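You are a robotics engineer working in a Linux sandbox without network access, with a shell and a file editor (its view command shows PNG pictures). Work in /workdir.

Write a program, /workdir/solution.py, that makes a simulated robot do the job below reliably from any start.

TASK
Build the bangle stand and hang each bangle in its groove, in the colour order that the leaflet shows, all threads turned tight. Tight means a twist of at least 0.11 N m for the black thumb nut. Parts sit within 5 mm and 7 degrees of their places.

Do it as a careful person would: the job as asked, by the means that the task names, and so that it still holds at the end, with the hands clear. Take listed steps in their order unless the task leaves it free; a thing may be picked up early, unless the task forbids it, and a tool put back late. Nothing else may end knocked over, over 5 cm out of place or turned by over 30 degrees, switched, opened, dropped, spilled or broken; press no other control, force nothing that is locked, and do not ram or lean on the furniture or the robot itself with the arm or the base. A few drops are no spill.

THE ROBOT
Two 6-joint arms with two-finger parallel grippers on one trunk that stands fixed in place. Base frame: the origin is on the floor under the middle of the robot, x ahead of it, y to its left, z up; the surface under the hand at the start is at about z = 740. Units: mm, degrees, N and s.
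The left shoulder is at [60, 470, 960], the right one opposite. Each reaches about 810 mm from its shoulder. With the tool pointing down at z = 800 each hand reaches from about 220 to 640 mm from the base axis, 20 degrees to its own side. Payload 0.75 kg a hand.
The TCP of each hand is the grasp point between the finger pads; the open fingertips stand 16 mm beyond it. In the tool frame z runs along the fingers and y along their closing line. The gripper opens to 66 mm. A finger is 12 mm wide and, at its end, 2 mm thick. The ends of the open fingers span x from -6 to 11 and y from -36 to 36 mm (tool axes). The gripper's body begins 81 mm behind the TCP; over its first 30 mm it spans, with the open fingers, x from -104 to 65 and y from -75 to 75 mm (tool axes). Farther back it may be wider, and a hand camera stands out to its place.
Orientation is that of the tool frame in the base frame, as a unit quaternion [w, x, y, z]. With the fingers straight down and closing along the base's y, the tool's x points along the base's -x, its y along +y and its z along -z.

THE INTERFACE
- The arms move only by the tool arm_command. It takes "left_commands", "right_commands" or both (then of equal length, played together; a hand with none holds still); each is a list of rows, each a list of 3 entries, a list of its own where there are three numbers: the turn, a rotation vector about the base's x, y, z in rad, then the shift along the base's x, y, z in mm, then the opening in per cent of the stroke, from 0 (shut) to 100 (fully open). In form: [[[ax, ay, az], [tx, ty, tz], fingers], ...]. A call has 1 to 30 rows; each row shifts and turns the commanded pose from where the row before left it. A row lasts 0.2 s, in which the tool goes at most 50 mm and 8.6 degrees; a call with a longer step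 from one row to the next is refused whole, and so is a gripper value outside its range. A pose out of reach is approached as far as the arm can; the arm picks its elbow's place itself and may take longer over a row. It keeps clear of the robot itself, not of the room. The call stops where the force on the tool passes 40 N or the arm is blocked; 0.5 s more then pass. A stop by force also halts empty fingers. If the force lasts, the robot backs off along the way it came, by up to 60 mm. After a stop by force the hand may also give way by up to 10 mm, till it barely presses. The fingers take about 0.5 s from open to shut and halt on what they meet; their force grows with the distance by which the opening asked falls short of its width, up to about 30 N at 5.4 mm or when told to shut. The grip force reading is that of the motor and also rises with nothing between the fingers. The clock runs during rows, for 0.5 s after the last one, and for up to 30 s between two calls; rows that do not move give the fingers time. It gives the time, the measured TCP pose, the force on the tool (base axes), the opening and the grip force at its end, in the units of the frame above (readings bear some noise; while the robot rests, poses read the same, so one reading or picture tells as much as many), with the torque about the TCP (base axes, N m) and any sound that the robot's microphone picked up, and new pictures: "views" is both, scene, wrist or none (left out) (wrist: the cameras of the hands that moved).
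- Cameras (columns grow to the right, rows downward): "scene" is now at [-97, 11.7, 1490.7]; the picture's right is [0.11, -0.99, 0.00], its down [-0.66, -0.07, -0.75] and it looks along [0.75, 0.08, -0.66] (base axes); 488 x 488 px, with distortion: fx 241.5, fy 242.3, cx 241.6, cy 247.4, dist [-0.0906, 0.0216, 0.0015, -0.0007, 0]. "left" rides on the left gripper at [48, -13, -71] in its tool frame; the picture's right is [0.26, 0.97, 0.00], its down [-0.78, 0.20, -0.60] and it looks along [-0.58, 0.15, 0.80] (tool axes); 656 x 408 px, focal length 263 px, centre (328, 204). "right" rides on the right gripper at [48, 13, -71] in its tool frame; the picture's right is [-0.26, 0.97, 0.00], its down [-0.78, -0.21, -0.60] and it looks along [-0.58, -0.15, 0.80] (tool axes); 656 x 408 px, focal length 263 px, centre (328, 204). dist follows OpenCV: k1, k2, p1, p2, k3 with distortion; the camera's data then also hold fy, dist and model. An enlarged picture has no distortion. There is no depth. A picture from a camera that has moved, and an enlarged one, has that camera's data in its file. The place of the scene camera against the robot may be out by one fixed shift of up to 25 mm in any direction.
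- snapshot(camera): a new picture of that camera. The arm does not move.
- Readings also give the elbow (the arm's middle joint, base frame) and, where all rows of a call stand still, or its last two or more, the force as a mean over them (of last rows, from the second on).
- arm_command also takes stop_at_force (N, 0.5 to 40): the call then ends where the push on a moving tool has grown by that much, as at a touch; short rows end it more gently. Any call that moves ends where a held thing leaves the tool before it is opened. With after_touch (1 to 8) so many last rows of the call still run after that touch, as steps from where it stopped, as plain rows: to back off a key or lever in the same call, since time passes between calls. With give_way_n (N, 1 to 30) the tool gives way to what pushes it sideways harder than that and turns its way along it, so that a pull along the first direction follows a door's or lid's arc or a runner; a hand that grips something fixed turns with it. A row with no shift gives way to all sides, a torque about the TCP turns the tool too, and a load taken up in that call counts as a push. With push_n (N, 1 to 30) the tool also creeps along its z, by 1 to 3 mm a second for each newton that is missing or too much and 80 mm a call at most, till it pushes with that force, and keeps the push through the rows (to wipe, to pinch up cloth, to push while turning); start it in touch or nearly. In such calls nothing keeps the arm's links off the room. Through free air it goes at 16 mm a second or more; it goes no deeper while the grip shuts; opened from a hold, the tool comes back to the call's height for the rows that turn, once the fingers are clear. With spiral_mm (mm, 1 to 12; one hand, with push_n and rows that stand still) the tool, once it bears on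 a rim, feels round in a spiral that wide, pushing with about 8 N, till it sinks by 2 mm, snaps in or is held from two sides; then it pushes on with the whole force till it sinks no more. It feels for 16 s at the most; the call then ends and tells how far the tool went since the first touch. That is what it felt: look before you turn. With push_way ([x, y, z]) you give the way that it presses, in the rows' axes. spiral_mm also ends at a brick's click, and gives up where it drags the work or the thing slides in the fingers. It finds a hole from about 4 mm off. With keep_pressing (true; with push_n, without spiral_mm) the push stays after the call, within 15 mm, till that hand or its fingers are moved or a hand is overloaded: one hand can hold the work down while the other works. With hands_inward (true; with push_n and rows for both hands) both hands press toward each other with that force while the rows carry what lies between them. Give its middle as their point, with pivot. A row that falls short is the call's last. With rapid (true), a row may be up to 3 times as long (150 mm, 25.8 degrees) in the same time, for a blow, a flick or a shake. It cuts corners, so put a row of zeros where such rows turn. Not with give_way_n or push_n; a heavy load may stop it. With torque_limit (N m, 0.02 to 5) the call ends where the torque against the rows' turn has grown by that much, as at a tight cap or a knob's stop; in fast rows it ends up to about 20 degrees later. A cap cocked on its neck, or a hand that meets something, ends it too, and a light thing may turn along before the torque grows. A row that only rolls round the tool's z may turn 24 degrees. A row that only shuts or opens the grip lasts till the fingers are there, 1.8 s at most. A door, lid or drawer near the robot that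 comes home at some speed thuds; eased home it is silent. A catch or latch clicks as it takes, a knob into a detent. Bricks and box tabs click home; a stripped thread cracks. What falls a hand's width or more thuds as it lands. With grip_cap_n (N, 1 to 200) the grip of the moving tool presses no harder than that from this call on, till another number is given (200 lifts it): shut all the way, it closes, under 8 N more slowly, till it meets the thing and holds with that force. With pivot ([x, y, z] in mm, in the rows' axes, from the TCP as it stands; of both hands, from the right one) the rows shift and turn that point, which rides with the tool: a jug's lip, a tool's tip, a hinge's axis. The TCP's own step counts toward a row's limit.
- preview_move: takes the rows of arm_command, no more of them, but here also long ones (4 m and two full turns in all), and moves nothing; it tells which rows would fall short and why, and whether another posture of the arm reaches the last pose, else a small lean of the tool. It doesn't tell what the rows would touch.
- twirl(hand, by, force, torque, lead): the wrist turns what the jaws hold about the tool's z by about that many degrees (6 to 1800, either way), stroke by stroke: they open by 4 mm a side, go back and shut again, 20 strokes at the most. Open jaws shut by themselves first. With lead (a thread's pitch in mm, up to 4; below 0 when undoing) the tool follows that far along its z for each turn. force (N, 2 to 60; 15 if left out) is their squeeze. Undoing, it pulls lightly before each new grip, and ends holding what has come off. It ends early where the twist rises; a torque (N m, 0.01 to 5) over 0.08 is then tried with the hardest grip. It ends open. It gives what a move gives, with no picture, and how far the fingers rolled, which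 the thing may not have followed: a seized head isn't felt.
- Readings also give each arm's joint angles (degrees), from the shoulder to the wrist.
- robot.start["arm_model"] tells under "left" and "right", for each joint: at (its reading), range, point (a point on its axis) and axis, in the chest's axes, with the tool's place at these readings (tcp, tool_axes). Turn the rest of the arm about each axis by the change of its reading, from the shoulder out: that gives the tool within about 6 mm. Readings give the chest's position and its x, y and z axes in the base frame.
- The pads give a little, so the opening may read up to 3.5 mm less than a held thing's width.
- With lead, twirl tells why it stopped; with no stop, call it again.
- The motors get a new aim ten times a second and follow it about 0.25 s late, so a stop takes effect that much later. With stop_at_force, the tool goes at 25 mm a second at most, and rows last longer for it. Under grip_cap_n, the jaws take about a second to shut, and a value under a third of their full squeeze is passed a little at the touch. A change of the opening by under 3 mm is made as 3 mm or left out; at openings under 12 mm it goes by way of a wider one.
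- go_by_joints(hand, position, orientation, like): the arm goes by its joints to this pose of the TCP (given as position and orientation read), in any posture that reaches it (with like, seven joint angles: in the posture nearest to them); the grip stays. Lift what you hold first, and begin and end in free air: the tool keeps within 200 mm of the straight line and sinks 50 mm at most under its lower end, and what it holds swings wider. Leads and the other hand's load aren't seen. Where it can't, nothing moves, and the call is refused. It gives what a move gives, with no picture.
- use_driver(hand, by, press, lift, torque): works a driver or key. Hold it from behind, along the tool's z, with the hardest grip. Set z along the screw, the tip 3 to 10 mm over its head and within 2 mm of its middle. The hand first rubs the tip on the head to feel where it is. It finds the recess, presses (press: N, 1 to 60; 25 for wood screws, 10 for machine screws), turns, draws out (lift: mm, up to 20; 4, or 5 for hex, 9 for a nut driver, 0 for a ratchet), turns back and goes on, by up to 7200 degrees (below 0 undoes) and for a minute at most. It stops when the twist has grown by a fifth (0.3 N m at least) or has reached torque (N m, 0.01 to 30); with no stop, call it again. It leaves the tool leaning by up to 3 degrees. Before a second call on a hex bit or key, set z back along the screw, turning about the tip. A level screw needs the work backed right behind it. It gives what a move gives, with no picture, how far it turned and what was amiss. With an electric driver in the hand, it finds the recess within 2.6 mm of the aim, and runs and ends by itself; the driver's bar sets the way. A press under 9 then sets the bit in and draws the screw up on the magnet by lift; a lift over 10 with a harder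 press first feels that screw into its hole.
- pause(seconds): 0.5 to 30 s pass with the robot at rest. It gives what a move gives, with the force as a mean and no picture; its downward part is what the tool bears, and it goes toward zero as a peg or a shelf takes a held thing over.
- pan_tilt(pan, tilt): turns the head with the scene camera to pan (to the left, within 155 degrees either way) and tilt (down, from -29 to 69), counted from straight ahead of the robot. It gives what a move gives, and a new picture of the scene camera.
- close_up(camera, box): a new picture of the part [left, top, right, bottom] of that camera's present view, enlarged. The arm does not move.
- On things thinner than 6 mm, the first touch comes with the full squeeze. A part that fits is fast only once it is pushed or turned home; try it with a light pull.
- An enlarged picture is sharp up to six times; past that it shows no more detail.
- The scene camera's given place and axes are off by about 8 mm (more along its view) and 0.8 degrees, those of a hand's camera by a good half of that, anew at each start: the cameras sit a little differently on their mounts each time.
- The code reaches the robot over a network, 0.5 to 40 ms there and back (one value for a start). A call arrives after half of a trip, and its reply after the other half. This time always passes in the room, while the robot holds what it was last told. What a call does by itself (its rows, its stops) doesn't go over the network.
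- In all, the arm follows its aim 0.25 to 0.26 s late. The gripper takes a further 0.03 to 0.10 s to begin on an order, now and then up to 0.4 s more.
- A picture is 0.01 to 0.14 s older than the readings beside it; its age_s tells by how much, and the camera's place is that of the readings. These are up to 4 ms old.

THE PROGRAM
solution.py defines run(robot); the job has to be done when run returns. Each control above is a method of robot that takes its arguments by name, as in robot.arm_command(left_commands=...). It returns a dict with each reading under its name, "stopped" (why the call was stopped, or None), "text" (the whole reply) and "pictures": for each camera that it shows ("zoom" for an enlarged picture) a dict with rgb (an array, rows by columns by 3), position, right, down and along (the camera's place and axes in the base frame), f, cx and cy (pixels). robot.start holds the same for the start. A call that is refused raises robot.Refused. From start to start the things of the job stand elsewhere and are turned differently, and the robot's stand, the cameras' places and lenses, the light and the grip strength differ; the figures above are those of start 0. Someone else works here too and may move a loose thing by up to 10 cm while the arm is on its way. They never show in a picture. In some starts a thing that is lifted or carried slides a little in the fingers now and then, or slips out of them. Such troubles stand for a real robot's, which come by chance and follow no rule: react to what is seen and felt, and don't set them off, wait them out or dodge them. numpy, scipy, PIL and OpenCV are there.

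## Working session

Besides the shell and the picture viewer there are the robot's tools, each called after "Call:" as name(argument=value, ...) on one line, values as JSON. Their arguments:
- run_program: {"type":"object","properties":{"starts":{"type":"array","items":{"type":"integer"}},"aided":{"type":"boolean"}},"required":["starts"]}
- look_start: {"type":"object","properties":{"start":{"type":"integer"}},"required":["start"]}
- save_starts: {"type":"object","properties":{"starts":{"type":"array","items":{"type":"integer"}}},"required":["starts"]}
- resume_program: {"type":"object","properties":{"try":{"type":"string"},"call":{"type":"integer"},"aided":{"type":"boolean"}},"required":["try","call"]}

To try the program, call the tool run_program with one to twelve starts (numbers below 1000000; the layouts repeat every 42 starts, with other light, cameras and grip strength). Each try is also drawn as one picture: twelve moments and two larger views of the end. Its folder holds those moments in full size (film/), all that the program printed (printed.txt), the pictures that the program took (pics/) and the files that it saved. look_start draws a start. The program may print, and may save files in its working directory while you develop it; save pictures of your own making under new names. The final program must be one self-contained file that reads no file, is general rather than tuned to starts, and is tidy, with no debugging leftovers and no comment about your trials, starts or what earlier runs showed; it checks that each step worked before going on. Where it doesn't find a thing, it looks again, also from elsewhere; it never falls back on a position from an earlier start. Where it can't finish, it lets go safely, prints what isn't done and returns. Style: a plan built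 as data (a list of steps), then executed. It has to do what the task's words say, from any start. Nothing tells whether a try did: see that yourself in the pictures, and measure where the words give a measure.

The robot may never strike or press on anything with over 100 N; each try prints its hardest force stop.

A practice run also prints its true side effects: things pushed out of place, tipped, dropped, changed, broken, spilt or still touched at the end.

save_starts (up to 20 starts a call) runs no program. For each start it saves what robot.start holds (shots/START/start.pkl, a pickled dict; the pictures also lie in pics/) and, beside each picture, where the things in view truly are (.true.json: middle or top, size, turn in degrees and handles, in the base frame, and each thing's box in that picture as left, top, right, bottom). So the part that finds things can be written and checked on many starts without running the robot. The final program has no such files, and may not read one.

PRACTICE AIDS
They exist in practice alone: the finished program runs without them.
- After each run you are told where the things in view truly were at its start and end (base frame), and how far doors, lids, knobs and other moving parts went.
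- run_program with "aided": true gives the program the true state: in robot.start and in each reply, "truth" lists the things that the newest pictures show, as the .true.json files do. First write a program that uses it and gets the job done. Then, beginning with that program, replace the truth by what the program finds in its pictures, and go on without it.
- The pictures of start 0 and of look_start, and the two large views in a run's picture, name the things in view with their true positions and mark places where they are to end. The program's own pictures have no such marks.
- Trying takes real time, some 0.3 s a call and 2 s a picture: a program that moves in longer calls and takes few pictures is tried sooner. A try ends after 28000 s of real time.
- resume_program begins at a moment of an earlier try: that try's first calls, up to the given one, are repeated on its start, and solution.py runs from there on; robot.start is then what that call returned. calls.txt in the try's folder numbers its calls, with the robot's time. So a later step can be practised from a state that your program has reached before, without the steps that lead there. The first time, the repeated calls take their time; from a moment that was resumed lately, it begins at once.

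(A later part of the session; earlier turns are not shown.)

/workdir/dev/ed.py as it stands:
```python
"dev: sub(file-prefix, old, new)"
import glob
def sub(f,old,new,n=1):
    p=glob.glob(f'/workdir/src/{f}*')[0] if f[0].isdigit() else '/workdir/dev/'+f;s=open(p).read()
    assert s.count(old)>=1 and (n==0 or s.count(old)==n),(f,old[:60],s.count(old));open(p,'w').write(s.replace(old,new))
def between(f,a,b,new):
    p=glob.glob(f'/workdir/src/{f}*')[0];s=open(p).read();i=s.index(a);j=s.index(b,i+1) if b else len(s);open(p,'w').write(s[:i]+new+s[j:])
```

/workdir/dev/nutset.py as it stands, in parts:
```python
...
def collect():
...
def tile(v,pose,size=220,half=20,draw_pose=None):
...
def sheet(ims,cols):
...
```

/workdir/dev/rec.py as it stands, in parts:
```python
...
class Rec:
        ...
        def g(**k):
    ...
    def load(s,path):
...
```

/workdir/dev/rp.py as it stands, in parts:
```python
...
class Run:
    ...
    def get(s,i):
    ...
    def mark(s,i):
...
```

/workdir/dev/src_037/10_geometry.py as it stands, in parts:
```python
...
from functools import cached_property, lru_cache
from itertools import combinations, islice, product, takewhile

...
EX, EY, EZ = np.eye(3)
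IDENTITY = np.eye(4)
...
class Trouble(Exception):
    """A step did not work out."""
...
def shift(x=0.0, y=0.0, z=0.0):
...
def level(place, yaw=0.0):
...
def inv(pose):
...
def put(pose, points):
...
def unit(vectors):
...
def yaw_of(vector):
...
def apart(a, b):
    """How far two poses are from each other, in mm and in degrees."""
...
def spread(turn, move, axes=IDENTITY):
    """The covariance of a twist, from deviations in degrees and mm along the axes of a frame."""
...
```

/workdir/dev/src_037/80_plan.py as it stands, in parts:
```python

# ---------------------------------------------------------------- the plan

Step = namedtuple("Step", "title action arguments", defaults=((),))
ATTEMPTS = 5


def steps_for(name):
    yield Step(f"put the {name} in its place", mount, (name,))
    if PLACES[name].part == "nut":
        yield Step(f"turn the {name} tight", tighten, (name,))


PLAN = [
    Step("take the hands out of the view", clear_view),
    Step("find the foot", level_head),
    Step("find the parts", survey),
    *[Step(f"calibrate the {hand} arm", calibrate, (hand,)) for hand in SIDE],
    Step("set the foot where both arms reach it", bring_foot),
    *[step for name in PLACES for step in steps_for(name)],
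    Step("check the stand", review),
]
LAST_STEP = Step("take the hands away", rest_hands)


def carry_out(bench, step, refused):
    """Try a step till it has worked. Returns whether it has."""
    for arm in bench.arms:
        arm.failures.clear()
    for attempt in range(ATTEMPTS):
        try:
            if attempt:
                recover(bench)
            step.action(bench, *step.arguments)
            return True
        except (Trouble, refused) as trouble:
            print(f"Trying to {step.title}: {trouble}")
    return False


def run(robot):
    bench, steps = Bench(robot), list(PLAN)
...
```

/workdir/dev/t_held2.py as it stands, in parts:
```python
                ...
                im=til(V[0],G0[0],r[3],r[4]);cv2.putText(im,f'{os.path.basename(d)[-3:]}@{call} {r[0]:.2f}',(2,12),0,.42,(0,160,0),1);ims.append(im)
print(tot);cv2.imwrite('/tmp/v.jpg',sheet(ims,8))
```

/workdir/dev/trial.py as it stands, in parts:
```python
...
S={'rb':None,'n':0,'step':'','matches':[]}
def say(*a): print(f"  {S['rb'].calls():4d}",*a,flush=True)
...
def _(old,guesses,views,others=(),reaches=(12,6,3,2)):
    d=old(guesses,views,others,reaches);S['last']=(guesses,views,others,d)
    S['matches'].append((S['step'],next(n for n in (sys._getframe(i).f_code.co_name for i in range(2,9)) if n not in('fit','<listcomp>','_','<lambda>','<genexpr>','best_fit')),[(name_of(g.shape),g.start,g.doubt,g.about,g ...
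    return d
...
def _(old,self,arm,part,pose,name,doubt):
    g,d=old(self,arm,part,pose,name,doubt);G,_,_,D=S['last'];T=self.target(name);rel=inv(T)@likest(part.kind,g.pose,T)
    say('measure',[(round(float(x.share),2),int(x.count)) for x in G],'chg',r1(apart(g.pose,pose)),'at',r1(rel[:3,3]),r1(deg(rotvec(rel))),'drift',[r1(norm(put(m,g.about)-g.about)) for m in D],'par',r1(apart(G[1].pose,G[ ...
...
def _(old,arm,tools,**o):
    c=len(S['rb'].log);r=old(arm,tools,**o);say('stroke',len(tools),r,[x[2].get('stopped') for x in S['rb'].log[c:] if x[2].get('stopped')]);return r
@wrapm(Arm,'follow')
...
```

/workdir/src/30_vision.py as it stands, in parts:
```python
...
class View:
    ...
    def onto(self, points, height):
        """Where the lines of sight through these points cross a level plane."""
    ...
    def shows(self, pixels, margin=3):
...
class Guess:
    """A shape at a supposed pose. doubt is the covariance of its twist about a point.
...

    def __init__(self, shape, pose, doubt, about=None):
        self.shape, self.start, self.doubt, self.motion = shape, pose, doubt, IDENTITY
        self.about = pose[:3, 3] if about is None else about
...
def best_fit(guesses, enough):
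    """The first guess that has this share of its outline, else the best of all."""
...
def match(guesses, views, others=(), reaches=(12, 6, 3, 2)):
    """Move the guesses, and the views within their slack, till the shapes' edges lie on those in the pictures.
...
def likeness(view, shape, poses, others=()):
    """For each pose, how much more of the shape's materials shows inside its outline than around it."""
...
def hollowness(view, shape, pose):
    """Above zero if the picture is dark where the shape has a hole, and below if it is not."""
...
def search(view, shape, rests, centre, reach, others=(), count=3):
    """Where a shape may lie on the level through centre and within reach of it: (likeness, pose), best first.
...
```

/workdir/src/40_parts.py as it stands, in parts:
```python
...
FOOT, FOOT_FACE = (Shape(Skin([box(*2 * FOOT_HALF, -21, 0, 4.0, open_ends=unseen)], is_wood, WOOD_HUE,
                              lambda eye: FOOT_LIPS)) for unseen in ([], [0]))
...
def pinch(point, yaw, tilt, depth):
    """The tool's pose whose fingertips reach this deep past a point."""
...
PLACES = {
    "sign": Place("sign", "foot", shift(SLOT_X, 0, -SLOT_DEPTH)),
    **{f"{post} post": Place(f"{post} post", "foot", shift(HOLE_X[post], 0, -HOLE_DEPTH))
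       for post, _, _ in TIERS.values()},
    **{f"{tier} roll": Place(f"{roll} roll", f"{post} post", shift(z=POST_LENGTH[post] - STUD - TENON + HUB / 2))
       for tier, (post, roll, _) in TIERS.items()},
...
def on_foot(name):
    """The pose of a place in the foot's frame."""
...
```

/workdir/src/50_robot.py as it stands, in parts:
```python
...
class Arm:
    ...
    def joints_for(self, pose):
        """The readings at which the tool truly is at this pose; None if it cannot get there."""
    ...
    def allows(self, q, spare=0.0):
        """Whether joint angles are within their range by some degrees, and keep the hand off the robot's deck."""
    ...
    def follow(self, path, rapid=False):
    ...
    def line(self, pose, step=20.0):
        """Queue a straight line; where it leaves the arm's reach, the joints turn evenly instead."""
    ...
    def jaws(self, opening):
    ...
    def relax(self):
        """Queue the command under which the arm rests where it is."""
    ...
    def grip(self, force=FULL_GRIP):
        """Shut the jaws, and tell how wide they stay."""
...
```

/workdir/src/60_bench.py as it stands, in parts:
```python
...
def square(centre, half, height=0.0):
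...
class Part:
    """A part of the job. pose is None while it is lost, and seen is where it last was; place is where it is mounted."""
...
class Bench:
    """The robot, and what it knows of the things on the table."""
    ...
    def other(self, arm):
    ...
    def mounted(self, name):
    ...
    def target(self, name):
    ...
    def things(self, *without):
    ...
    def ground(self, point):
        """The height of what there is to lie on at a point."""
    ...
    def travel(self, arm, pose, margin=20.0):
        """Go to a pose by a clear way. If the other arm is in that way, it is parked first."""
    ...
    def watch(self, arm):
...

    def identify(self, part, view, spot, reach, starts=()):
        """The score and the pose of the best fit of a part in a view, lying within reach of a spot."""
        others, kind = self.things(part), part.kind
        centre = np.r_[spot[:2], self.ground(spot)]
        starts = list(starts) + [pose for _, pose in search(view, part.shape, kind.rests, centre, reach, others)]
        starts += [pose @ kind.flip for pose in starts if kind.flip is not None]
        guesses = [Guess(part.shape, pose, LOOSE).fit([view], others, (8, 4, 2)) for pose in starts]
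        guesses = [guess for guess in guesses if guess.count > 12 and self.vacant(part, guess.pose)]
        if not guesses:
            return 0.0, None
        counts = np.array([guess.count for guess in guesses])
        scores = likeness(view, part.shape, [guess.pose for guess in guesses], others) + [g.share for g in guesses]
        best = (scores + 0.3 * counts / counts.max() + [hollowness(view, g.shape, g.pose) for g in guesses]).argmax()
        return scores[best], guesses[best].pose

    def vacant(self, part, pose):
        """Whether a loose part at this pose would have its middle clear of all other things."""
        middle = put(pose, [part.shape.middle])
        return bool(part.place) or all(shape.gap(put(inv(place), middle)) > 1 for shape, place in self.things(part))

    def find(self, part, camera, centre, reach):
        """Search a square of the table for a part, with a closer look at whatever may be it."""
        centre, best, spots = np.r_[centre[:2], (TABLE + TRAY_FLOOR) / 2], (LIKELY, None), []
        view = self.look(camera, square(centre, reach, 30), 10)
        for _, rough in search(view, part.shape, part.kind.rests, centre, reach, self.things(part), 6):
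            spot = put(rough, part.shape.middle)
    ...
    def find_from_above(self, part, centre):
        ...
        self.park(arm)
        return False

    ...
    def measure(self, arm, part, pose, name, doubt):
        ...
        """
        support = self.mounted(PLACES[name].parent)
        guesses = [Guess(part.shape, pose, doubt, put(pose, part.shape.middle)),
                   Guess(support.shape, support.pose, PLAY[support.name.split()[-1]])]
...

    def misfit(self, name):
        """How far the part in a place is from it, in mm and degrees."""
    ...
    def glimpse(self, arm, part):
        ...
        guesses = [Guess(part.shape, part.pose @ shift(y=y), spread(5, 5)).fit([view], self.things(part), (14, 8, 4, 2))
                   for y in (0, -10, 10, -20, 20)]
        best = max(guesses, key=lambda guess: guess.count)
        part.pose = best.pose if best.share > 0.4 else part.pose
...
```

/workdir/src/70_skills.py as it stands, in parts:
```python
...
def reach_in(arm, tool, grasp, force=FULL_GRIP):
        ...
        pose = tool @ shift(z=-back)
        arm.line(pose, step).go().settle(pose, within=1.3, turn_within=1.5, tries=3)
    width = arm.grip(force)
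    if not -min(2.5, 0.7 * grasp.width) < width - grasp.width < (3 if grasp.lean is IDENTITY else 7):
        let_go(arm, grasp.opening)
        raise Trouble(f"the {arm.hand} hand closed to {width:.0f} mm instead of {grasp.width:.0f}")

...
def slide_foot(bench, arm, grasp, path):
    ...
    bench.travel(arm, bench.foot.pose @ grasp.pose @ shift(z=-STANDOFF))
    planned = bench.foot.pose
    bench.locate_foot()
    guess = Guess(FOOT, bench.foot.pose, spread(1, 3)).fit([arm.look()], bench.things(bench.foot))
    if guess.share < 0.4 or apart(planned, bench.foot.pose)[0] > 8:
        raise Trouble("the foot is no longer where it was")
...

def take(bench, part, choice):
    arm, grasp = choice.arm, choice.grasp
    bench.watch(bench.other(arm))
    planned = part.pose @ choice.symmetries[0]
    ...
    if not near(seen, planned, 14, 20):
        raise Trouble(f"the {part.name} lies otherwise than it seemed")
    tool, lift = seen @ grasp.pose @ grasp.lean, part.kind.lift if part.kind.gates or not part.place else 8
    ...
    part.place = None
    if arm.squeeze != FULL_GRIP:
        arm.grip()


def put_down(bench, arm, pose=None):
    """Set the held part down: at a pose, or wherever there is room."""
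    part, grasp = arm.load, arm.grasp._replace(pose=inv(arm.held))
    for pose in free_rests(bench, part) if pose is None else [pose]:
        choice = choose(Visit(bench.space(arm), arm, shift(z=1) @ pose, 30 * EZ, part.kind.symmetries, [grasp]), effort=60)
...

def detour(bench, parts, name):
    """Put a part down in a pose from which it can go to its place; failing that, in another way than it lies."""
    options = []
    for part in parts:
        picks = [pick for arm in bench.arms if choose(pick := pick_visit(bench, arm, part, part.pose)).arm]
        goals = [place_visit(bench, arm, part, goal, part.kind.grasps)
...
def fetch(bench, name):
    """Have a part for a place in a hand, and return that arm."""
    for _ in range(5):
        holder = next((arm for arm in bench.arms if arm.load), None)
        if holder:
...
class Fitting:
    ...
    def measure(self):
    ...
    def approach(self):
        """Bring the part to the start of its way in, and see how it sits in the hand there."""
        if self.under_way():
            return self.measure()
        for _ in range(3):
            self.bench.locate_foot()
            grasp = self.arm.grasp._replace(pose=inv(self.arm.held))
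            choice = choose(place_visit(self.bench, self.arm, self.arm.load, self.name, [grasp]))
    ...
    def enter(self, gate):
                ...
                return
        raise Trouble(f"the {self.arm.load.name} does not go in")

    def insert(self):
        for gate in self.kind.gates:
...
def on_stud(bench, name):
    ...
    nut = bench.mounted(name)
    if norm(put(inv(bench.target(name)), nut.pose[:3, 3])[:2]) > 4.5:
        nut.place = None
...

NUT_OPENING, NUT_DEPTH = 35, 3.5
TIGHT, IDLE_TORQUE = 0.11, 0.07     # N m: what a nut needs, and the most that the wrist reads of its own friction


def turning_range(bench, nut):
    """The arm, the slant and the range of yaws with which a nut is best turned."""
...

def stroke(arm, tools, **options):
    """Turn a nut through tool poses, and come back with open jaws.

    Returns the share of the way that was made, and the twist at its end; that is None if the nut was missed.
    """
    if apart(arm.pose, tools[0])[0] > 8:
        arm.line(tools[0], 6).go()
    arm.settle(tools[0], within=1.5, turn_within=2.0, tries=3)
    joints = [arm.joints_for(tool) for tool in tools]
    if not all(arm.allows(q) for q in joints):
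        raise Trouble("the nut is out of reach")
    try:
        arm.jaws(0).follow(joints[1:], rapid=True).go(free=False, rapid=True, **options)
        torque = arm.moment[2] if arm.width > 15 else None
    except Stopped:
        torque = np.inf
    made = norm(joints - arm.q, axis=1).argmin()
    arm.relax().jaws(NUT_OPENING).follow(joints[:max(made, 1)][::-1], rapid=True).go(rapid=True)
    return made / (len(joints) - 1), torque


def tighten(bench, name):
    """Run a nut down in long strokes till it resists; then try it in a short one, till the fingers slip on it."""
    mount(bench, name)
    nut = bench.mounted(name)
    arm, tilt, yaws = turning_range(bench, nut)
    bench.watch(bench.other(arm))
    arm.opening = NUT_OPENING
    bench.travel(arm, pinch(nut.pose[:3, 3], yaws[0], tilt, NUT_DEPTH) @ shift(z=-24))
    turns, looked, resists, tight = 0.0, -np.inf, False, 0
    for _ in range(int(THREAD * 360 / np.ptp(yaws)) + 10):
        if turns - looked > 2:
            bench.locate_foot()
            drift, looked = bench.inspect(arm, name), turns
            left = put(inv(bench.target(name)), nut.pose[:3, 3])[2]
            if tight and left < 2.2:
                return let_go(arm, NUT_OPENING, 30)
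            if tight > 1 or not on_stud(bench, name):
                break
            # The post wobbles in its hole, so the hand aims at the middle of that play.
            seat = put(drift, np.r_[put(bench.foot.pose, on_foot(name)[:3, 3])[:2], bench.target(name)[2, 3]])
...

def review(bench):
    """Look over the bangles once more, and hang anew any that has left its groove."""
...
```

```bash
cd /workdir; cat > dev/e_a.py <<'E'
from ed import *
# nut identification
between('60','    def identify(self','    def vacant(','''    def identify(self, part, view, spot, reach, starts=()):
        """The score and the pose of the best fit of a part in a view, lying within reach of a spot."""
        others, kind, shape, guesses = self.things(part), part.kind, part.shape, []

        def best_with(poses):
            fits = (Guess(shape, pose, LOOSE).fit([view], others, (8, 4, 2)) for pose in poses)
            guesses.extend(guess for guess in fits if guess.count > 12 and self.vacant(part, guess.pose))
            if not guesses:
                return 0.0, None
            poses, counts = [guess.pose for guess in guesses], np.array([guess.count for guess in guesses])
            scores = likeness(view, shape, poses, others) + [guess.share for guess in guesses]
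            best = (scores + 0.3 * counts / counts.max() + [hollowness(view, shape, pose) for pose in poses]).argmax()
            return scores[best], poses[best]

        centre = np.r_[spot[:2], self.ground(spot)]
        starts = list(starts) + [pose for _, pose in search(view, shape, kind.rests, centre, reach, others)]
        score, pose = best_with(starts + [pose @ kind.flip for pose in starts if kind.flip is not None])
        if pose is None or shape.radius > 20:
            return score, pose
        # A small part's outline is much the same however it lies, so each way is tried where it shows.
        rests = [(shift(*-put(rest, shape.middle)) @ rest, put(rest, shape.middle)[2], yaws) for rest, yaws in kind.rests]
        return best_with(level(view.onto(put(pose, shape.middle), centre[2] + height), yaw) @ rest
                         for rest, height, yaws in rests for yaw in yaws)

''')
sub('30','''    def __init__(self, shape, pose, doubt, about=None):
        self.shape, self.start, self.doubt, self.motion = shape, pose, doubt, IDENTITY''','''    def __init__(self, shape, pose, doubt, about=None, nudge=IDENTITY):
        self.shape, self.start, self.doubt, self.motion = shape, pose, doubt, nudge''')
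between('60','        support = self.mounted(PLACES[name].parent)\n        guesses','    def misfit(','''        support, middle = self.mounted(PLACES[name].parent), put(pose, part.shape.middle)
        entry = put(self.target(name), part.shape.corners[part.shape.corners[:, 2].argmin()] * EZ)
        views, outcomes = self.views(arm, np.vstack([put(pose, part.shape.corners), square(entry, 16, 20)]), 14), {}

        def fit(x, z):
            guess = Guess(part.shape, pose, doubt, middle, shift(*arm.pose[:3, :3] @ [x, 0, z]))
            base = Guess(support.shape, support.pose, PLAY[support.name.split()[-1]])
            reaches = (8, 8, 4, 2) if x or z else (16, 16, 8, 4, 2)
            outcomes[guess] = base, match([guess, base], views, self.things(part, support), reaches)[0]
            return guess

        guess = best_fit(starmap(fit, product((0, -3.5, 3.5), repeat=2)), 0.55)
        base, drift = outcomes[guess]
        if base.share > 0.3:
            support.pose = base.pose
        return guess, drift

    def measure_load(self, arm, name):
        guess, _ = self.measure(arm, arm.load, arm.pose @ arm.held, name, spread(2.5, 2.5))
        if guess.share < 0.4:
            view = self.look(arm, put(guess.start, guess.shape.corners), 25)
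            wide = Guess(guess.shape, guess.start, spread(10, 6), arm.pose[:3, 3]).fit([view], (), (30, 20, 10, 5, 3))
            again, _ = self.measure(arm, arm.load, wide.pose, name, spread(2.5, 2.5))
            guess = again if again.share > 1.15 * guess.share else guess
        if guess.share < 0.25:
            raise Trouble(f"the {arm.load.name} is not seen in the {arm.hand} hand")
        arm.held = inv(arm.pose) @ guess.pose

''')
sub('10','from itertools import combinations, islice, product, takewhile','from itertools import chain, combinations, islice, product, starmap, takewhile')
# reach in
sub('70','''        arm.line(pose, step).go().settle(pose, within=1.3, turn_within=1.5, tries=3)
    width''','''        arm.line(pose, step).go().settle(pose, within=1.3, turn_within=1.5, tries=3)
        if apart(arm.pose, pose)[0] > 7:
            let_go(arm, grasp.opening)
            raise Trouble(f"something is in the way of the {arm.hand} hand")
    width''')
sub('70','''    planned = bench.foot.pose
    bench.locate_foot()
    guess = Guess(FOOT, bench.foot.pose, spread(1, 3)).fit([arm.look()], bench.things(bench.foot))
    if guess.share < 0.4 or apart(planned, bench.foot.pose)[0] > 8:''','''    planned = bench.foot.pose
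    bench.locate_foot()
    guess = Guess(FOOT, bench.foot.pose, spread(1, 3)).fit([arm.look()], bench.things(bench.foot))
    if guess.share < 0.4 or apart(planned, guess.pose)[0] > 8:''')
# take
sub('70','''def take(bench, part, choice):
''','''def take(bench, part, choice):
    """Pick a part up. Returns False, with the part untouched, if from close by it lies otherwise than it seemed."""
''')
sub('70','''        raise Trouble(f"the {part.name} lies otherwise than it seemed")''','''        return False''')
sub('70','''    if arm.squeeze != FULL_GRIP:
        arm.grip()
''','''    if arm.squeeze != FULL_GRIP:
        arm.grip()
    return True
''')
sub('70','''    take(bench, part, choice)
    put_down(bench, choice.arm, pose)''','''    if take(bench, part, choice):
        put_down(bench, choice.arm, pose)''')
sub('70','''            detour(bench, parts, name)
            continue
        take(bench, part, choice)
        if goal != name:
            seat(''','''            detour(bench, parts, name)
        elif take(bench, part, choice) and goal != name:
            seat(''')
sub('70','''    for _ in range(5):
        holder''','''    for _ in range(8):
        holder''')
sub('70','''        if self.under_way():
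            return self.measure()
        for _''','''        if self.under_way():
            self.bench.locate_foot()
            if self.under_way():
                return self.measure()
        for _''')
E
/tmp/py e_a.py; grep -n "def likest" -A4 src/40_parts.py | head -3; sed -n 30,133p src/10_geometry.py | grep -nE "^def " 
```

```text
189:def likest(kind, pose, wanted):
190-    """Of the poses in which a part looks as it does in this one, the nearest to the one wanted."""
191-    pose = max((pose @ symmetry for symmetry in kind.symmetries), key=lambda twin: (twin * wanted)[:3, :3].sum())
1:def rot(vector):
5:def rotvec(matrix):
9:def frame(turn=None, place=None):
18:def spin(axis, angle):
27:def shift(x=0.0, y=0.0, z=0.0):
31:def turned(x=0.0, y=0.0, z=0.0):
35:def level(place, yaw=0.0):
39:def tool_pose(place, yaw=0.0, tilt=0.0):
44:def inv(pose):
48:def put(pose, points):
52:def unit(vectors):
57:def yaw_of(vector):
61:def heading(yaw):
65:def wrap(angle):
69:def angle_between(a, b):
73:def turn_about(point, vector):
78:def twist(motion, point):
83:def apart(a, b):
88:def near(a, b, distance, angle):
92:def blend(a, b, share):
96:def spread(turn, move, axes=IDENTITY):
103:def first(item):
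```

```bash
cd /workdir; cat > dev/e_b.py <<'E'
from ed import *
sub('70','''        if self.under_way():
            self.bench.locate_foot()
            if self.under_way():
                return self.measure()
        for _ in range(3):
            self.bench.locate_foot()
''','''        self.bench.locate_foot()
        if self.under_way():
            return self.measure()
        for _ in range(3):
''')
sub('70','''                return
        raise Trouble(f"the {self.arm.load.name} does not go in")
''','''                return
        trouble = Trouble(f"the {self.arm.load.name} does not go in")
        if self.kind.flip is not None and gate == self.kind.gates[0]:     # it may be held the wrong way up
            self.arm.line(self.tool(self.start), 6).go()
            put_down(self.bench, self.arm)
        raise trouble
''')
sub('70','''    for pose in free_rests(bench, part) if pose is None else [pose]:''','''    for pose in chain(free_rests(bench, part), [part.pose]) if pose is None else [pose]:''')
sub('70','''    """Set the held part down: at a pose, or wherever there is room."""''','''    """Set the held part down: at a pose, or wherever there is room, or else where it came from."""''')
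sub('70','''    if norm(put(inv(bench.target(name)), nut.pose[:3, 3])[:2]) > 4.5:''','''    if norm(put(inv(bench.target(name)), nut.pose[:3, 3])[:2]) > 9:''')
sub('60','''                   for y in (0, -10, 10, -20, 20)]
        best = max(guesses, key=lambda guess: guess.count)''','''                   for y in part.shape.radius * np.array([0, -0.3, 0.3, -0.6, 0.6])]
        best = max(guesses, key=lambda guess: guess.count)''')
between('70','NUT_OPENING, NUT_DEPTH','def turning_range','''NUT_OPENING, NUT_DEPTH = 35, 3.5
TIGHT = 0.12     # N m, a little over what a nut needs


''')
between('70','def stroke(','def review(','''def stroke(arm, tools, **options):
    """Turn a nut through tool poses, and come back with open jaws.

    Returns the share of the way that was made, which is 0 if the nut was missed, and whether its twist ended it.
    """
    if apart(arm.pose, tools[0])[0] > 8:
        arm.line(tools[0], 6).go()
    arm.settle(tools[0], within=1.5, turn_within=2.0, tries=3)
    joints, resisted = [arm.joints_for(tool) for tool in tools], False
    if not all(arm.allows(q) for q in joints):
        raise Trouble("the nut is out of reach")
    try:
        arm.jaws(0).follow(joints[1:], rapid=True).go(free=False, rapid=True, **options)
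    except Stopped as stop:
        resisted = "torque" in str(stop)
    made, held = norm(joints - arm.q, axis=1).argmin(), arm.width > 15
    arm.relax().jaws(NUT_OPENING).follow(joints[:max(made, 1)][::-1], rapid=True).go(rapid=True)
    return held * made / (len(joints) - 1), held and resisted


def tighten(bench, name):
    """Run a nut down in strokes till it resists, turn on till the fingers slip on it, and try its twist again."""
    mount(bench, name)
    nut = bench.mounted(name)
    arm, tilt, yaws = turning_range(bench, nut)
    bench.watch(bench.other(arm))
    arm.opening = NUT_OPENING
    bench.travel(arm, pinch(nut.pose[:3, 3], yaws[0], tilt, NUT_DEPTH) @ shift(z=-24))
    turns, forced, tight = np.inf, False, False
    for _ in range(int(THREAD * 360 / np.ptp(yaws)) + 8):
        if turns > 2:
            bench.locate_foot()
            drift, turns = bench.inspect(arm, name), 0.0
            left = put(inv(bench.target(name)), nut.pose[:3, 3])[2]
            if tight and left < 1:
                return let_go(arm, NUT_OPENING, 30)
            if tight or not on_stud(bench, name):
                break
            # The post wobbles in its hole, so the hand aims at the middle of that play.
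            seat = put(drift, np.r_[put(bench.foot.pose, on_foot(name)[:3, 3])[:2], bench.target(name)[2, 3]])
        heights = np.clip(left - turns - (yaws[0] - yaws) / 360, 0, STUD)
        tools = [pinch(seat + height * EZ, yaw, tilt, NUT_DEPTH) for height, yaw in zip(heights, yaws)]
        share, resisted = stroke(arm, tools, torque_limit=TIGHT)
        tight, forced = forced and resisted and share * np.ptp(yaws) < 65, resisted
        if forced and not tight:
            stroke(arm, tools[:3])
        turns += np.inf if tight or not share and not resisted else share * np.ptp(yaws) / 360
    let_go(arm, NUT_OPENING, 30)
    raise Trouble(f"the {name} does not run down tight")


''')
open('/workdir/src/80_plan.py','w').write('''

# ---------------------------------------------------------------- the plan

# needs names the place that has to be filled before a step can begin. Without a vital step, nothing more can be done.
Step = namedtuple("Step", "title action arguments needs vital", defaults=((), None, False))
ATTEMPTS = 6


def steps_for(name):
    yield Step(f"put the {name} in its place", mount, (name,), PLACES[name].parent)
    if PLACES[name].part == "nut":
        yield Step(f"turn the {name} tight", tighten, (name,), name)


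PLAN = [
    Step("take the hands out of the view", clear_view, vital=True),
    Step("find the foot", level_head, vital=True),
    Step("find the parts", survey, vital=True),
    *[Step(f"calibrate the {hand} arm", calibrate, (hand,), vital=True) for hand in SIDE],
    Step("set the foot where both arms reach it", bring_foot),
    *[step for name in PLACES for step in steps_for(name)],
    Step("check the stand", review),
]
HANDS_AWAY = Step("take the hands away", rest_hands)


def carry_out(bench, step, refused):
    """Try a step till it has worked. Returns whether it has."""
    for attempt in range(ATTEMPTS):
        try:
            if attempt or step is HANDS_AWAY:
                recover(bench)
            for arm in bench.arms if not attempt else ():
                arm.failures.clear()
            step.action(bench, *step.arguments)
            return True
        except (Trouble, refused) as trouble:
            print(f"Trying to {step.title}: {trouble}")
    return False


def run(robot):
    bench, undone, able = Bench(robot), [], True
    for step in PLAN:
        if not able or step.needs and not bench.mounted(step.needs):
            undone.append(step)
        elif not carry_out(bench, step, robot.Refused):
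            undone.append(step)
            able = not step.vital and carry_out(bench, HANDS_AWAY, robot.Refused)
    if not carry_out(bench, HANDS_AWAY, robot.Refused):
        undone.append(HANDS_AWAY)
    print("Not done: " + "; ".join(step.title for step in undone) if undone else "The stand is built and the bangles hang.")
''')
E
/tmp/py e_b.py; cat dev/t_mock.py; cat dev/rec.py | head -50
```

```text
import os;os.environ['OMP_NUM_THREADS']=os.environ['OPENBLAS_NUM_THREADS']='1'
from mock import *
import sys,traceback
cv2.setNumThreads(1)
V='-v' in sys.argv;TR=float(os.environ.get('TR',0));STOP=os.environ.get('STOP')
for seed in [int(a) for a in sys.argv[1:] if a.isdigit()]:
    m=Mock(seed,TR,V);b=Bench(m);t0=time.process_time();ok=True
    try:
        for st in PLAN+[LAST_STEP]:
            m.step=st.title.replace('put the ','put ').replace(' in its place','');t,c,p,mt=m.t,time.process_time(),m.pics,m.mock_time
            ok=carry_out(b,st,Refused)
            if V: print(f'{m.step}: {m.t-t:.0f}s cpu {time.process_time()-c-(m.mock_time-mt):.1f} pics {m.pics-p}',flush=True)
            if not ok or (STOP and STOP in st.title): break
    except Exception: traceback.print_exc();ok=False
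    F=m.foot.pose;bad=m.verdict()
    print(seed,'OK' if not bad else 'BAD '+m.step+' %d %s'%(len(bad),bad[:2]),f'foot {F[:2,3].round()} {yaw_of(F[:3,0]):.0f} edge {m.edge:.0f} t {m.t:.0f} cpu {time.process_time()-t0-m.mock_time:.0f} calls {m.calls} pics {m.pics}',flush=True)
    if not V:
        for n in m.notes[:12]: print('    ',n)
    if not ok: cv2.imwrite(f'/tmp/fail{seed}.png',m.picture('scene',[120,150,400,430])['rgb'][...,::-1])
import pickle,numpy as np,io
def statics():
    import lib
    out={}
    def walk(n,o,d):
        if type(o).__name__ in('Shape','Kind'):
            out[n]=o
            if type(o).__name__=='Kind': walk(n+'.shape',o.shape,d)
        elif isinstance(o,dict) and d<2:
            for k,v in o.items(): walk(f'{n}[{k}]',v,d+1)
    for n,o in vars(lib).items():
        if n.isupper(): walk(n,o,0)
    return out
class Rec:
    "logs every call"
    def __init__(s,robot):
        s._r=robot;s.log=[('start',{},s._strip(robot.start))];s.start=robot.start;s.Refused=robot.Refused;s.base=0
    def _strip(s,r):
        o={k:v for k,v in r.items() if k!='pictures'}
        o['pictures']={c:{k:v for k,v in p.items() if k!='rgb'} for c,p in r.get('pictures',{}).items()}
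        return o
    def __getattr__(s,n):
        f=getattr(s._r,n)
        def g(**k):
            r=f(**k);s.log.append((n,k,s._strip(r)));return r
        return g
    def save(s): pickle.dump(s.log,open('log.pkl','wb'))
    def calls(s): return s.base+len(s.log)-1
    def mark(s,name,obj):
        names={id(o):n for n,o in statics().items()}
        class P(pickle.Pickler):
            def persistent_id(_,o): return 'robot' if o is s else names.get(id(o))
        P(open(f'mark_{name}.pkl','wb')).dump((s.calls(),obj))
    def load(s,path):
        class U(pickle.Unpickler):
            def persistent_load(_,i): return s if i=='robot' else statics()[i]
        s.base,obj=U(open('/workdir/runs/'+path,'rb')).load();return obj
```

```bash
cd /workdir; cat > dev/e_c.py <<'E'
from ed import *
sub('trial.py','LAST_STEP','HANDS_AWAY',0);sub('t_mock.py','LAST_STEP','HANDS_AWAY',0)
sub('trial.py',"S['last']=(guesses,views,others,d)\n","S['last']=guesses[0].all=(guesses,views,others,d)\n")
sub('trial.py',"g,d=old(self,arm,part,pose,name,doubt);G,_,_,D=S['last']","g,d=old(self,arm,part,pose,name,doubt);G,_,_,D=S['last']=g.all")
sub('trial.py',"'<genexpr>','best_fit')","'<genexpr>','best_fit','best_with')")
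sub('trial.py',"say('stroke',len(tools),r,[x[2].get('stopped') for x in S['rb'].log[c:] if x[2].get('stopped')])","say('stroke',len(tools),round(float(r[0]),2),bool(r[1]),[x[2].get('stopped')[:70] for x in S['rb'].log[c:] if x[2].get('stopped') and 'torque' not in x[2]['stopped']])")
E
/tmp/py e_c.py; cd dev; (TR=1 /tmp/py t_mock.py 0 > /tmp/m0.txt 2>&1 &) ; cd ..; awk '/^== 19 /,/^== 20 /' runs/037_start201/log.txt | grep -vE "identify|stroke w" | cut -c1-200 | head -14; grep -h "chg" runs/037_start201/log.txt | grep measure | awk '{for(i=1;i<=NF;i++) if($i=="chg") print $1,$(i+1),$(i+2)}' | tr -d '[],' | awk '$2>3||$3>4' | tr '\n' ';'
```

```text
== 19 put the orange bangle in its place (call 802, sim 826, real 1619, cpu 61)
   804 travel right [412.9, -200.8, 860.7] tilt 1 q [39, 26, 92, 3, 60, 44] off [4.5, 0.5, 2.8]
   805 sight_part [-3.1, 0.0, -0.0] 0.4 0.97 96
   807 settle [1.8, -0.8, 0.3] -> [0.1, -0.9, -0.1] 0.6 n 1 
   810 settle [-0.3, -1.3, 0.6] -> [1.1, -0.4, 0.6] 0.8 n 2 
   811 grip 11.2
Trying to put the orange bangle in its place: the right arm was stopped: stopped in row 24 (right hand): the held thing left the tool; the commanded pose is now the measured one
   815 travel left [290.0, 440.0, 1060.0] tilt 0 q [5, -26, 116, -1, 91, 10] off [-0.5, -0.6, -2.8]
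   816 travel right [290.0, -430.0, 1060.0] tilt 0 q [15, -26, 114, 3, 88, 14] off [0.1, 4.3, 12.2]
   820 find orange bangle [248.5, 0.7, 887.9] False
   821 travel left [246.4, 41.5, 987.2] tilt 1 q [67, 20, 77, -2, 85, 3] off [-0.4, 0.4, 1.8]
   822 find orange bangle [248.5, 0.7, 887.9] False
   823 travel left [290.0, 440.0, 1060.0] tilt 0 q [5, -27, 116, -1, 91, 10] off [-0.9, -0.9, -0.3]
   824 find orange bangle [420.7, 130.0, 740.0] False
137 6.1 1.4;723 4.0 0.5;1038 3.1 0.4;1148 3.2 4.0;1228 3.6 1.2;
```

```bash
cd /workdir; cat > dev/t_x.py <<'E'
from rp import *
R=Run('037_start201')
for c in range(810,816):
    n,k,r=R.L[c];rows=k.get('right_commands');t=[x for x in r.get('truth',[]) if 'orange' in x['name']]
    print(c,n,r.get('right_position'),r.get('t'),rows and len(rows),t and t[0]['centre'],r.get('right_width'))
    if c==813:
        p=np.array(R.L[812][2]['right_position'])
        for i,row in enumerate(rows): p=p+row[1];print('   ',i+1,p.round(),round(deg(norm(row[0])),1),round(norm(row[1])))
        print(r['text'][:500])
b=R.mark(18);print(b.edge[0,3],b.foot.pose[:3,3],yaw_of(b.foot.pose[:3,0]))
E
/tmp/py t_x.py
```

```text
810 arm_command [406.7, -177.7, 818.3] 837.9 1 [404.0, -181.0, 777.0] 25.3
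811 arm_command [407.0, -177.7, 818.4] 838.8 1 [404.0, -182.0, 778.0] 11.2
812 arm_command [403.3, -178.0, 861.0] 840.3 5 [400.0, -182.0, 820.0] 11.2
813 close_up None None None [400.0, -182.0, 820.0] NoneTraceback (most recent call last):
  File "/workdir/dev/t_x.py", line 8, in <module>
    for i,row in enumerate(rows): p=p+row[1];print('   ',i+1,p.round(),round(deg(norm(row[0])),1),round(norm(row[1])))
                 ~~~~~~~~~^^^^^^
TypeError: 'NoneType' object is not iterable
```

```bash
cd /workdir; sed -i 's/if c==813/if c==814/' dev/t_x.py; /tmp/py t_x.py | tail -42; cat /tmp/m0.txt
```

```text
    2 [ 412. -170.  913.] 0.5 36
    3 [ 415. -167.  957.] 0.6 45
    4 [ 413. -167. 1002.] 0.6 44
    5 [ 407. -172. 1045.] 0.6 44
    6 [ 398. -180. 1088.] 0.6 44
    7 [ 385. -173. 1105.] 5.0 22
    8 [ 375. -157. 1101.] 7.5 20
    9 [ 364. -140. 1100.] 7.7 20
    10 [ 352. -124. 1100.] 7.7 20
    11 [ 338. -109. 1100.] 7.7 20
    12 [ 324.  -94. 1100.] 7.7 20
    13 [ 309.  -80. 1100.] 7.7 20
    14 [ 293.  -67. 1100.] 7.7 21
    15 [ 277.  -55. 1101.] 7.7 21
    16 [ 259.  -44. 1102.] 7.6 21
    17 [ 241.  -34. 1103.] 7.6 21
    18 [ 225.  -24. 1098.] 6.7 19
    19 [ 229.  -17. 1072.] 0.6 27
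    20 [ 232.   -9. 1046.] 0.6 27
    21 [ 234.   -2. 1002.] 0.5 44
    22 [237.  -1. 958.] 0.7 44
    23 [239.  -6. 914.] 1.4 45
    24 [241. -14. 881.] 1.5 34
    25 [242. -22. 860.] 1.3 22
    26 [243. -26. 850.] 0.7 11
t: 846.1
left_position: [316.6, 320.9, 1033.1]
left_orientation: [0.282, 0.539, 0.759, -0.232]
left_contact_force: [-1.1, 0.4, 0.5]
left_moment: [-0.01, 0.04, 0.01]
left_width: 65.9
left_gripper_force: 0.0
left_joint angles: [4.6, -24.0, 0.0, 129.2, 44.7, 65.5, -82.1]
left_elbow: [-7.0, 474.9, 1258.0]
right_position: [242.7, -0.6, 927.6]
right_orientation: [0.224, -0.593, 0.743, 0.217]
right_contact_force: [-0.2, 0.3, 1.6]
right_moment: [-0.04, 0.03, -0.01]
right_width: 0.0
right_gripper_force: 
815 arm_command [242.3, -0.2, 927.7] 849.5 None [472.0, 661.0, 25.0] 0.0
290.72032240086526 [388.11  17.44 763.99] 78.76506133711344
```

```bash
cd /workdir; cat > dev/t_nut3.py <<'E'
from nutset import *
import time
K=KINDS['nut'];SH=K.shape
D=collect();lying={14,15,17,20,21,22,25,26,28,29}
class B(Bench):
    def __init__(s,O,g): s.O,s.g=O,g
    def things(s,*a): return s.O
    def ground(s,p): return s.g
out=[]
for k,(n,v,st,P,O) in enumerate(D):
    t=time.time();ground=put(P,SH.corners)[:,2].min();ground=min((TABLE,TRAY_FLOOR,836.,886.,936.),key=lambda h:abs(h-ground))
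    part=Part('nut',None);g=Guess(SH,st,LOOSE).fit([v],O,(10,6,3,2))
    sc,pose=B(O,ground).identify(part,v,put(st,SH.middle),25,[g.pose])
    ok=pose is not None and (abs(pose[2,2])<.4 if k in lying else pose[2,2]>.9)
    out.append(f"{k}:{'ok' if ok else 'BAD'} {sc:.2f} {time.time()-t:.1f}s")
print('; '.join(out))
E
/tmp/py t_nut3.py; cat /tmp/m0.txt
```

```text
0:ok 0.67 0.8s; 1:ok 0.66 0.8s; 2:ok 0.66 0.8s; 3:ok 0.97 0.7s; 4:ok 1.24 0.7s; 5:ok 1.64 0.7s; 6:ok 0.68 0.8s; 7:ok 1.26 0.7s; 8:ok 1.66 0.8s; 9:ok 1.27 0.8s; 10:ok 1.30 0.8s; 11:ok 0.92 0.8s; 12:ok 1.12 0.9s; 13:BAD 0.93 0.7s; 14:ok 1.18 0.8s; 15:ok 1.47 0.8s; 16:ok 0.82 0.8s; 17:ok 1.54 0.6s; 18:ok 1.12 0.6s; 19:ok 1.36 0.6s; 20:ok 1.57 0.8s; 21:ok 1.58 0.8s; 22:ok 1.45 0.7s; 23:ok 1.34 0.9s; 24:ok 1.04 0.8s; 25:ok 1.60 0.8s; 26:ok 1.51 0.8s; 27:ok 1.68 0.7s; 28:ok 1.54 0.7s; 29:ok 1.58 0.7s
```

```bash
cd /workdir; cat >> dev/t_nut3.py <<'E'
ims=[]
for k in (0,1,6,13,16,11,3,24):
    n,v,st,P,O=D[k];ground=put(P,SH.corners)[:,2].min();ground=min((TABLE,TRAY_FLOOR,836.,886.,936.),key=lambda h:abs(h-ground))
    g=Guess(SH,st,LOOSE).fit([v],O,(10,6,3,2));sc,pose=B(O,ground).identify(Part('nut',None),v,put(st,SH.middle),25,[g.pose])
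    g2=Guess(SH,pose,EXACT).fit([v],O,(2,));print(k,n,round(g.share,2),round(g2.share,2),likeness(v,SH,[pose,P],O).round(2),pose[2,2].round(2),P[2,2].round(2),pose[2,3].round(1),P[2,3].round(1),round(deg(np.arcsin(unit(v.eye-P[:3,3])[2]))))
    ims+=[tile(v,P,200),tile(v,P,200,draw_pose=pose)]
cv2.imwrite('/tmp/v.jpg',sheet(ims,8))
E
/tmp/py t_nut3.py | tail -8; cat /tmp/m0.txt
```

```text
0 134@459 0.53 0.53 [0.13 0.39] 1.0 0.01 748.0 750.7 31
1 134@469 0.53 0.52 [0.13 0.35] 1.0 0.01 748.2 750.2 32
6 134@459 0.53 0.54 [0.13 0.14] 1.0 1.0 748.1 748.0 28
13 201@579 0.11 0.27 [0.66 0.41] -0.02 1.0 758.4 756.6 81
16 202@413 0.55 0.55 [0.27 0.27] 1.0 1.0 757.9 757.9 28
11 200@703 0.66 0.61 [0.29 0.29] 1.0 1.0 757.3 756.0 73
3 134@489 0.58 0.59 [0.37 0.35] 1.0 1.0 748.5 748.3 29
24 207@474 0.63 0.61 [0.41 0.41] 1.0 1.0 757.5 757.6 69
```

View /tmp/v.jpg

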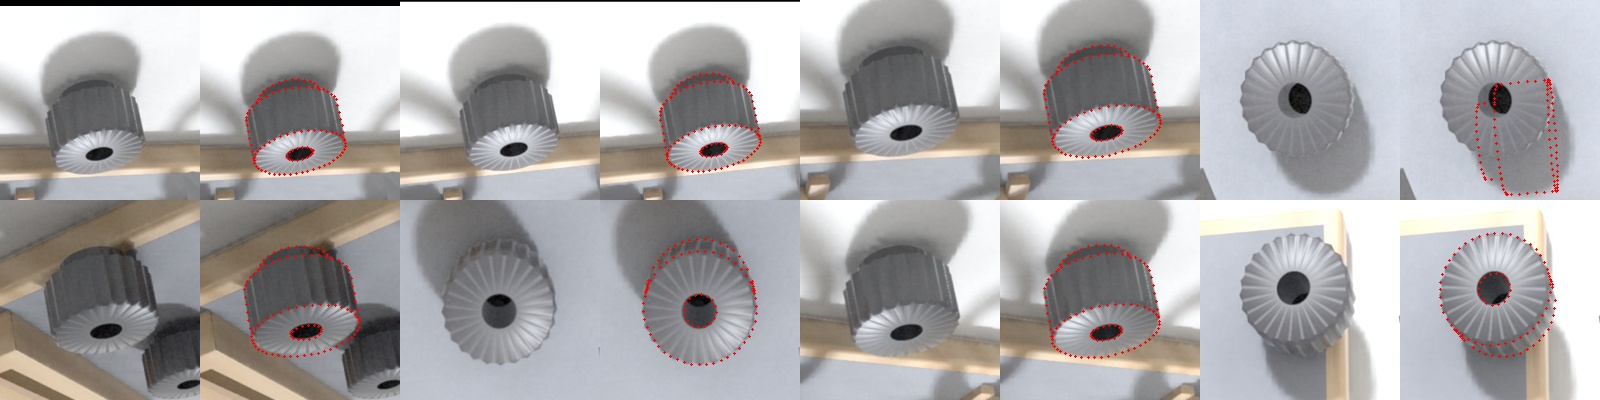

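```bash
cd /workdir; cat > dev/t_nut4.py <<'E'
from nutset import *
K=KINDS['nut'];SH=K.shape
D=collect();lying={14,15,17,20,21,22,25,26,28,29}
class B(Bench):
    def __init__(s,O,g,v): s.O,s.g,s.v=O,g,v
    def things(s,*a): return s.O
    def ground(s,p): return s.g
    def look(s,*a): return s.v
out=[];rng=np.random.default_rng(0)
for k,(n,v,st,P,O) in enumerate(D):
    ground=put(P,SH.corners)[:,2].min();ground=min((TABLE,TRAY_FLOOR,836.,886.,936.),key=lambda h:abs(h-ground));r=''
    for j in range(3):
        part=Part('nut',None);part.pose=shift(*rng.normal(0,2.5,2)*(j>0))@st
        try: pose=B(O,ground,v).sight_part(None,part);ok=(abs(pose[2,2])<.4 if k in lying else pose[2,2]>.9);r+='.' if ok else 'X'
        except Trouble: r+='L'
    out.append(f"{k}{r}")
print(' '.join(out))
E
/tmp/py t_nut4.py; cat /tmp/m0.txt
```

```text
0... 1... 2... 3... 4... 5... 6... 7... 8... 9... 10... 11... 12.L. 13... 14... 15... 16... 17... 18... 19... 20... 21... 22... 23... 24... 25... 26... 27... 28... 29...
Trying to put the low roll in its place: the long roll is no longer where it was
Trying to put the orange bangle in its place: the orange bangle cannot be taken where it lies
Trying to put the orange bangle in its place: the orange bangle cannot be taken where it lies
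Trying to put the orange bangle in its place: the orange bangle cannot be taken where it lies
Trying to put the orange bangle in its place: the orange bangle cannot be taken where it lies
Trying to put the orange bangle in its place: the orange bangle cannot be taken where it lies
Trying to put the orange bangle in its place: the orange bangle cannot be taken where it lies
0 BAD put orange bangle 10 ['orange bangle', 'yellow bangle'] foot [345.  40.] 70 edge 230 t 584 cpu 58 calls 587 pics 299
     [put low roll] long roll moved
     [put low roll] long roll slid
     [put top nut] nut slid
     [put low nut] nut slid
```

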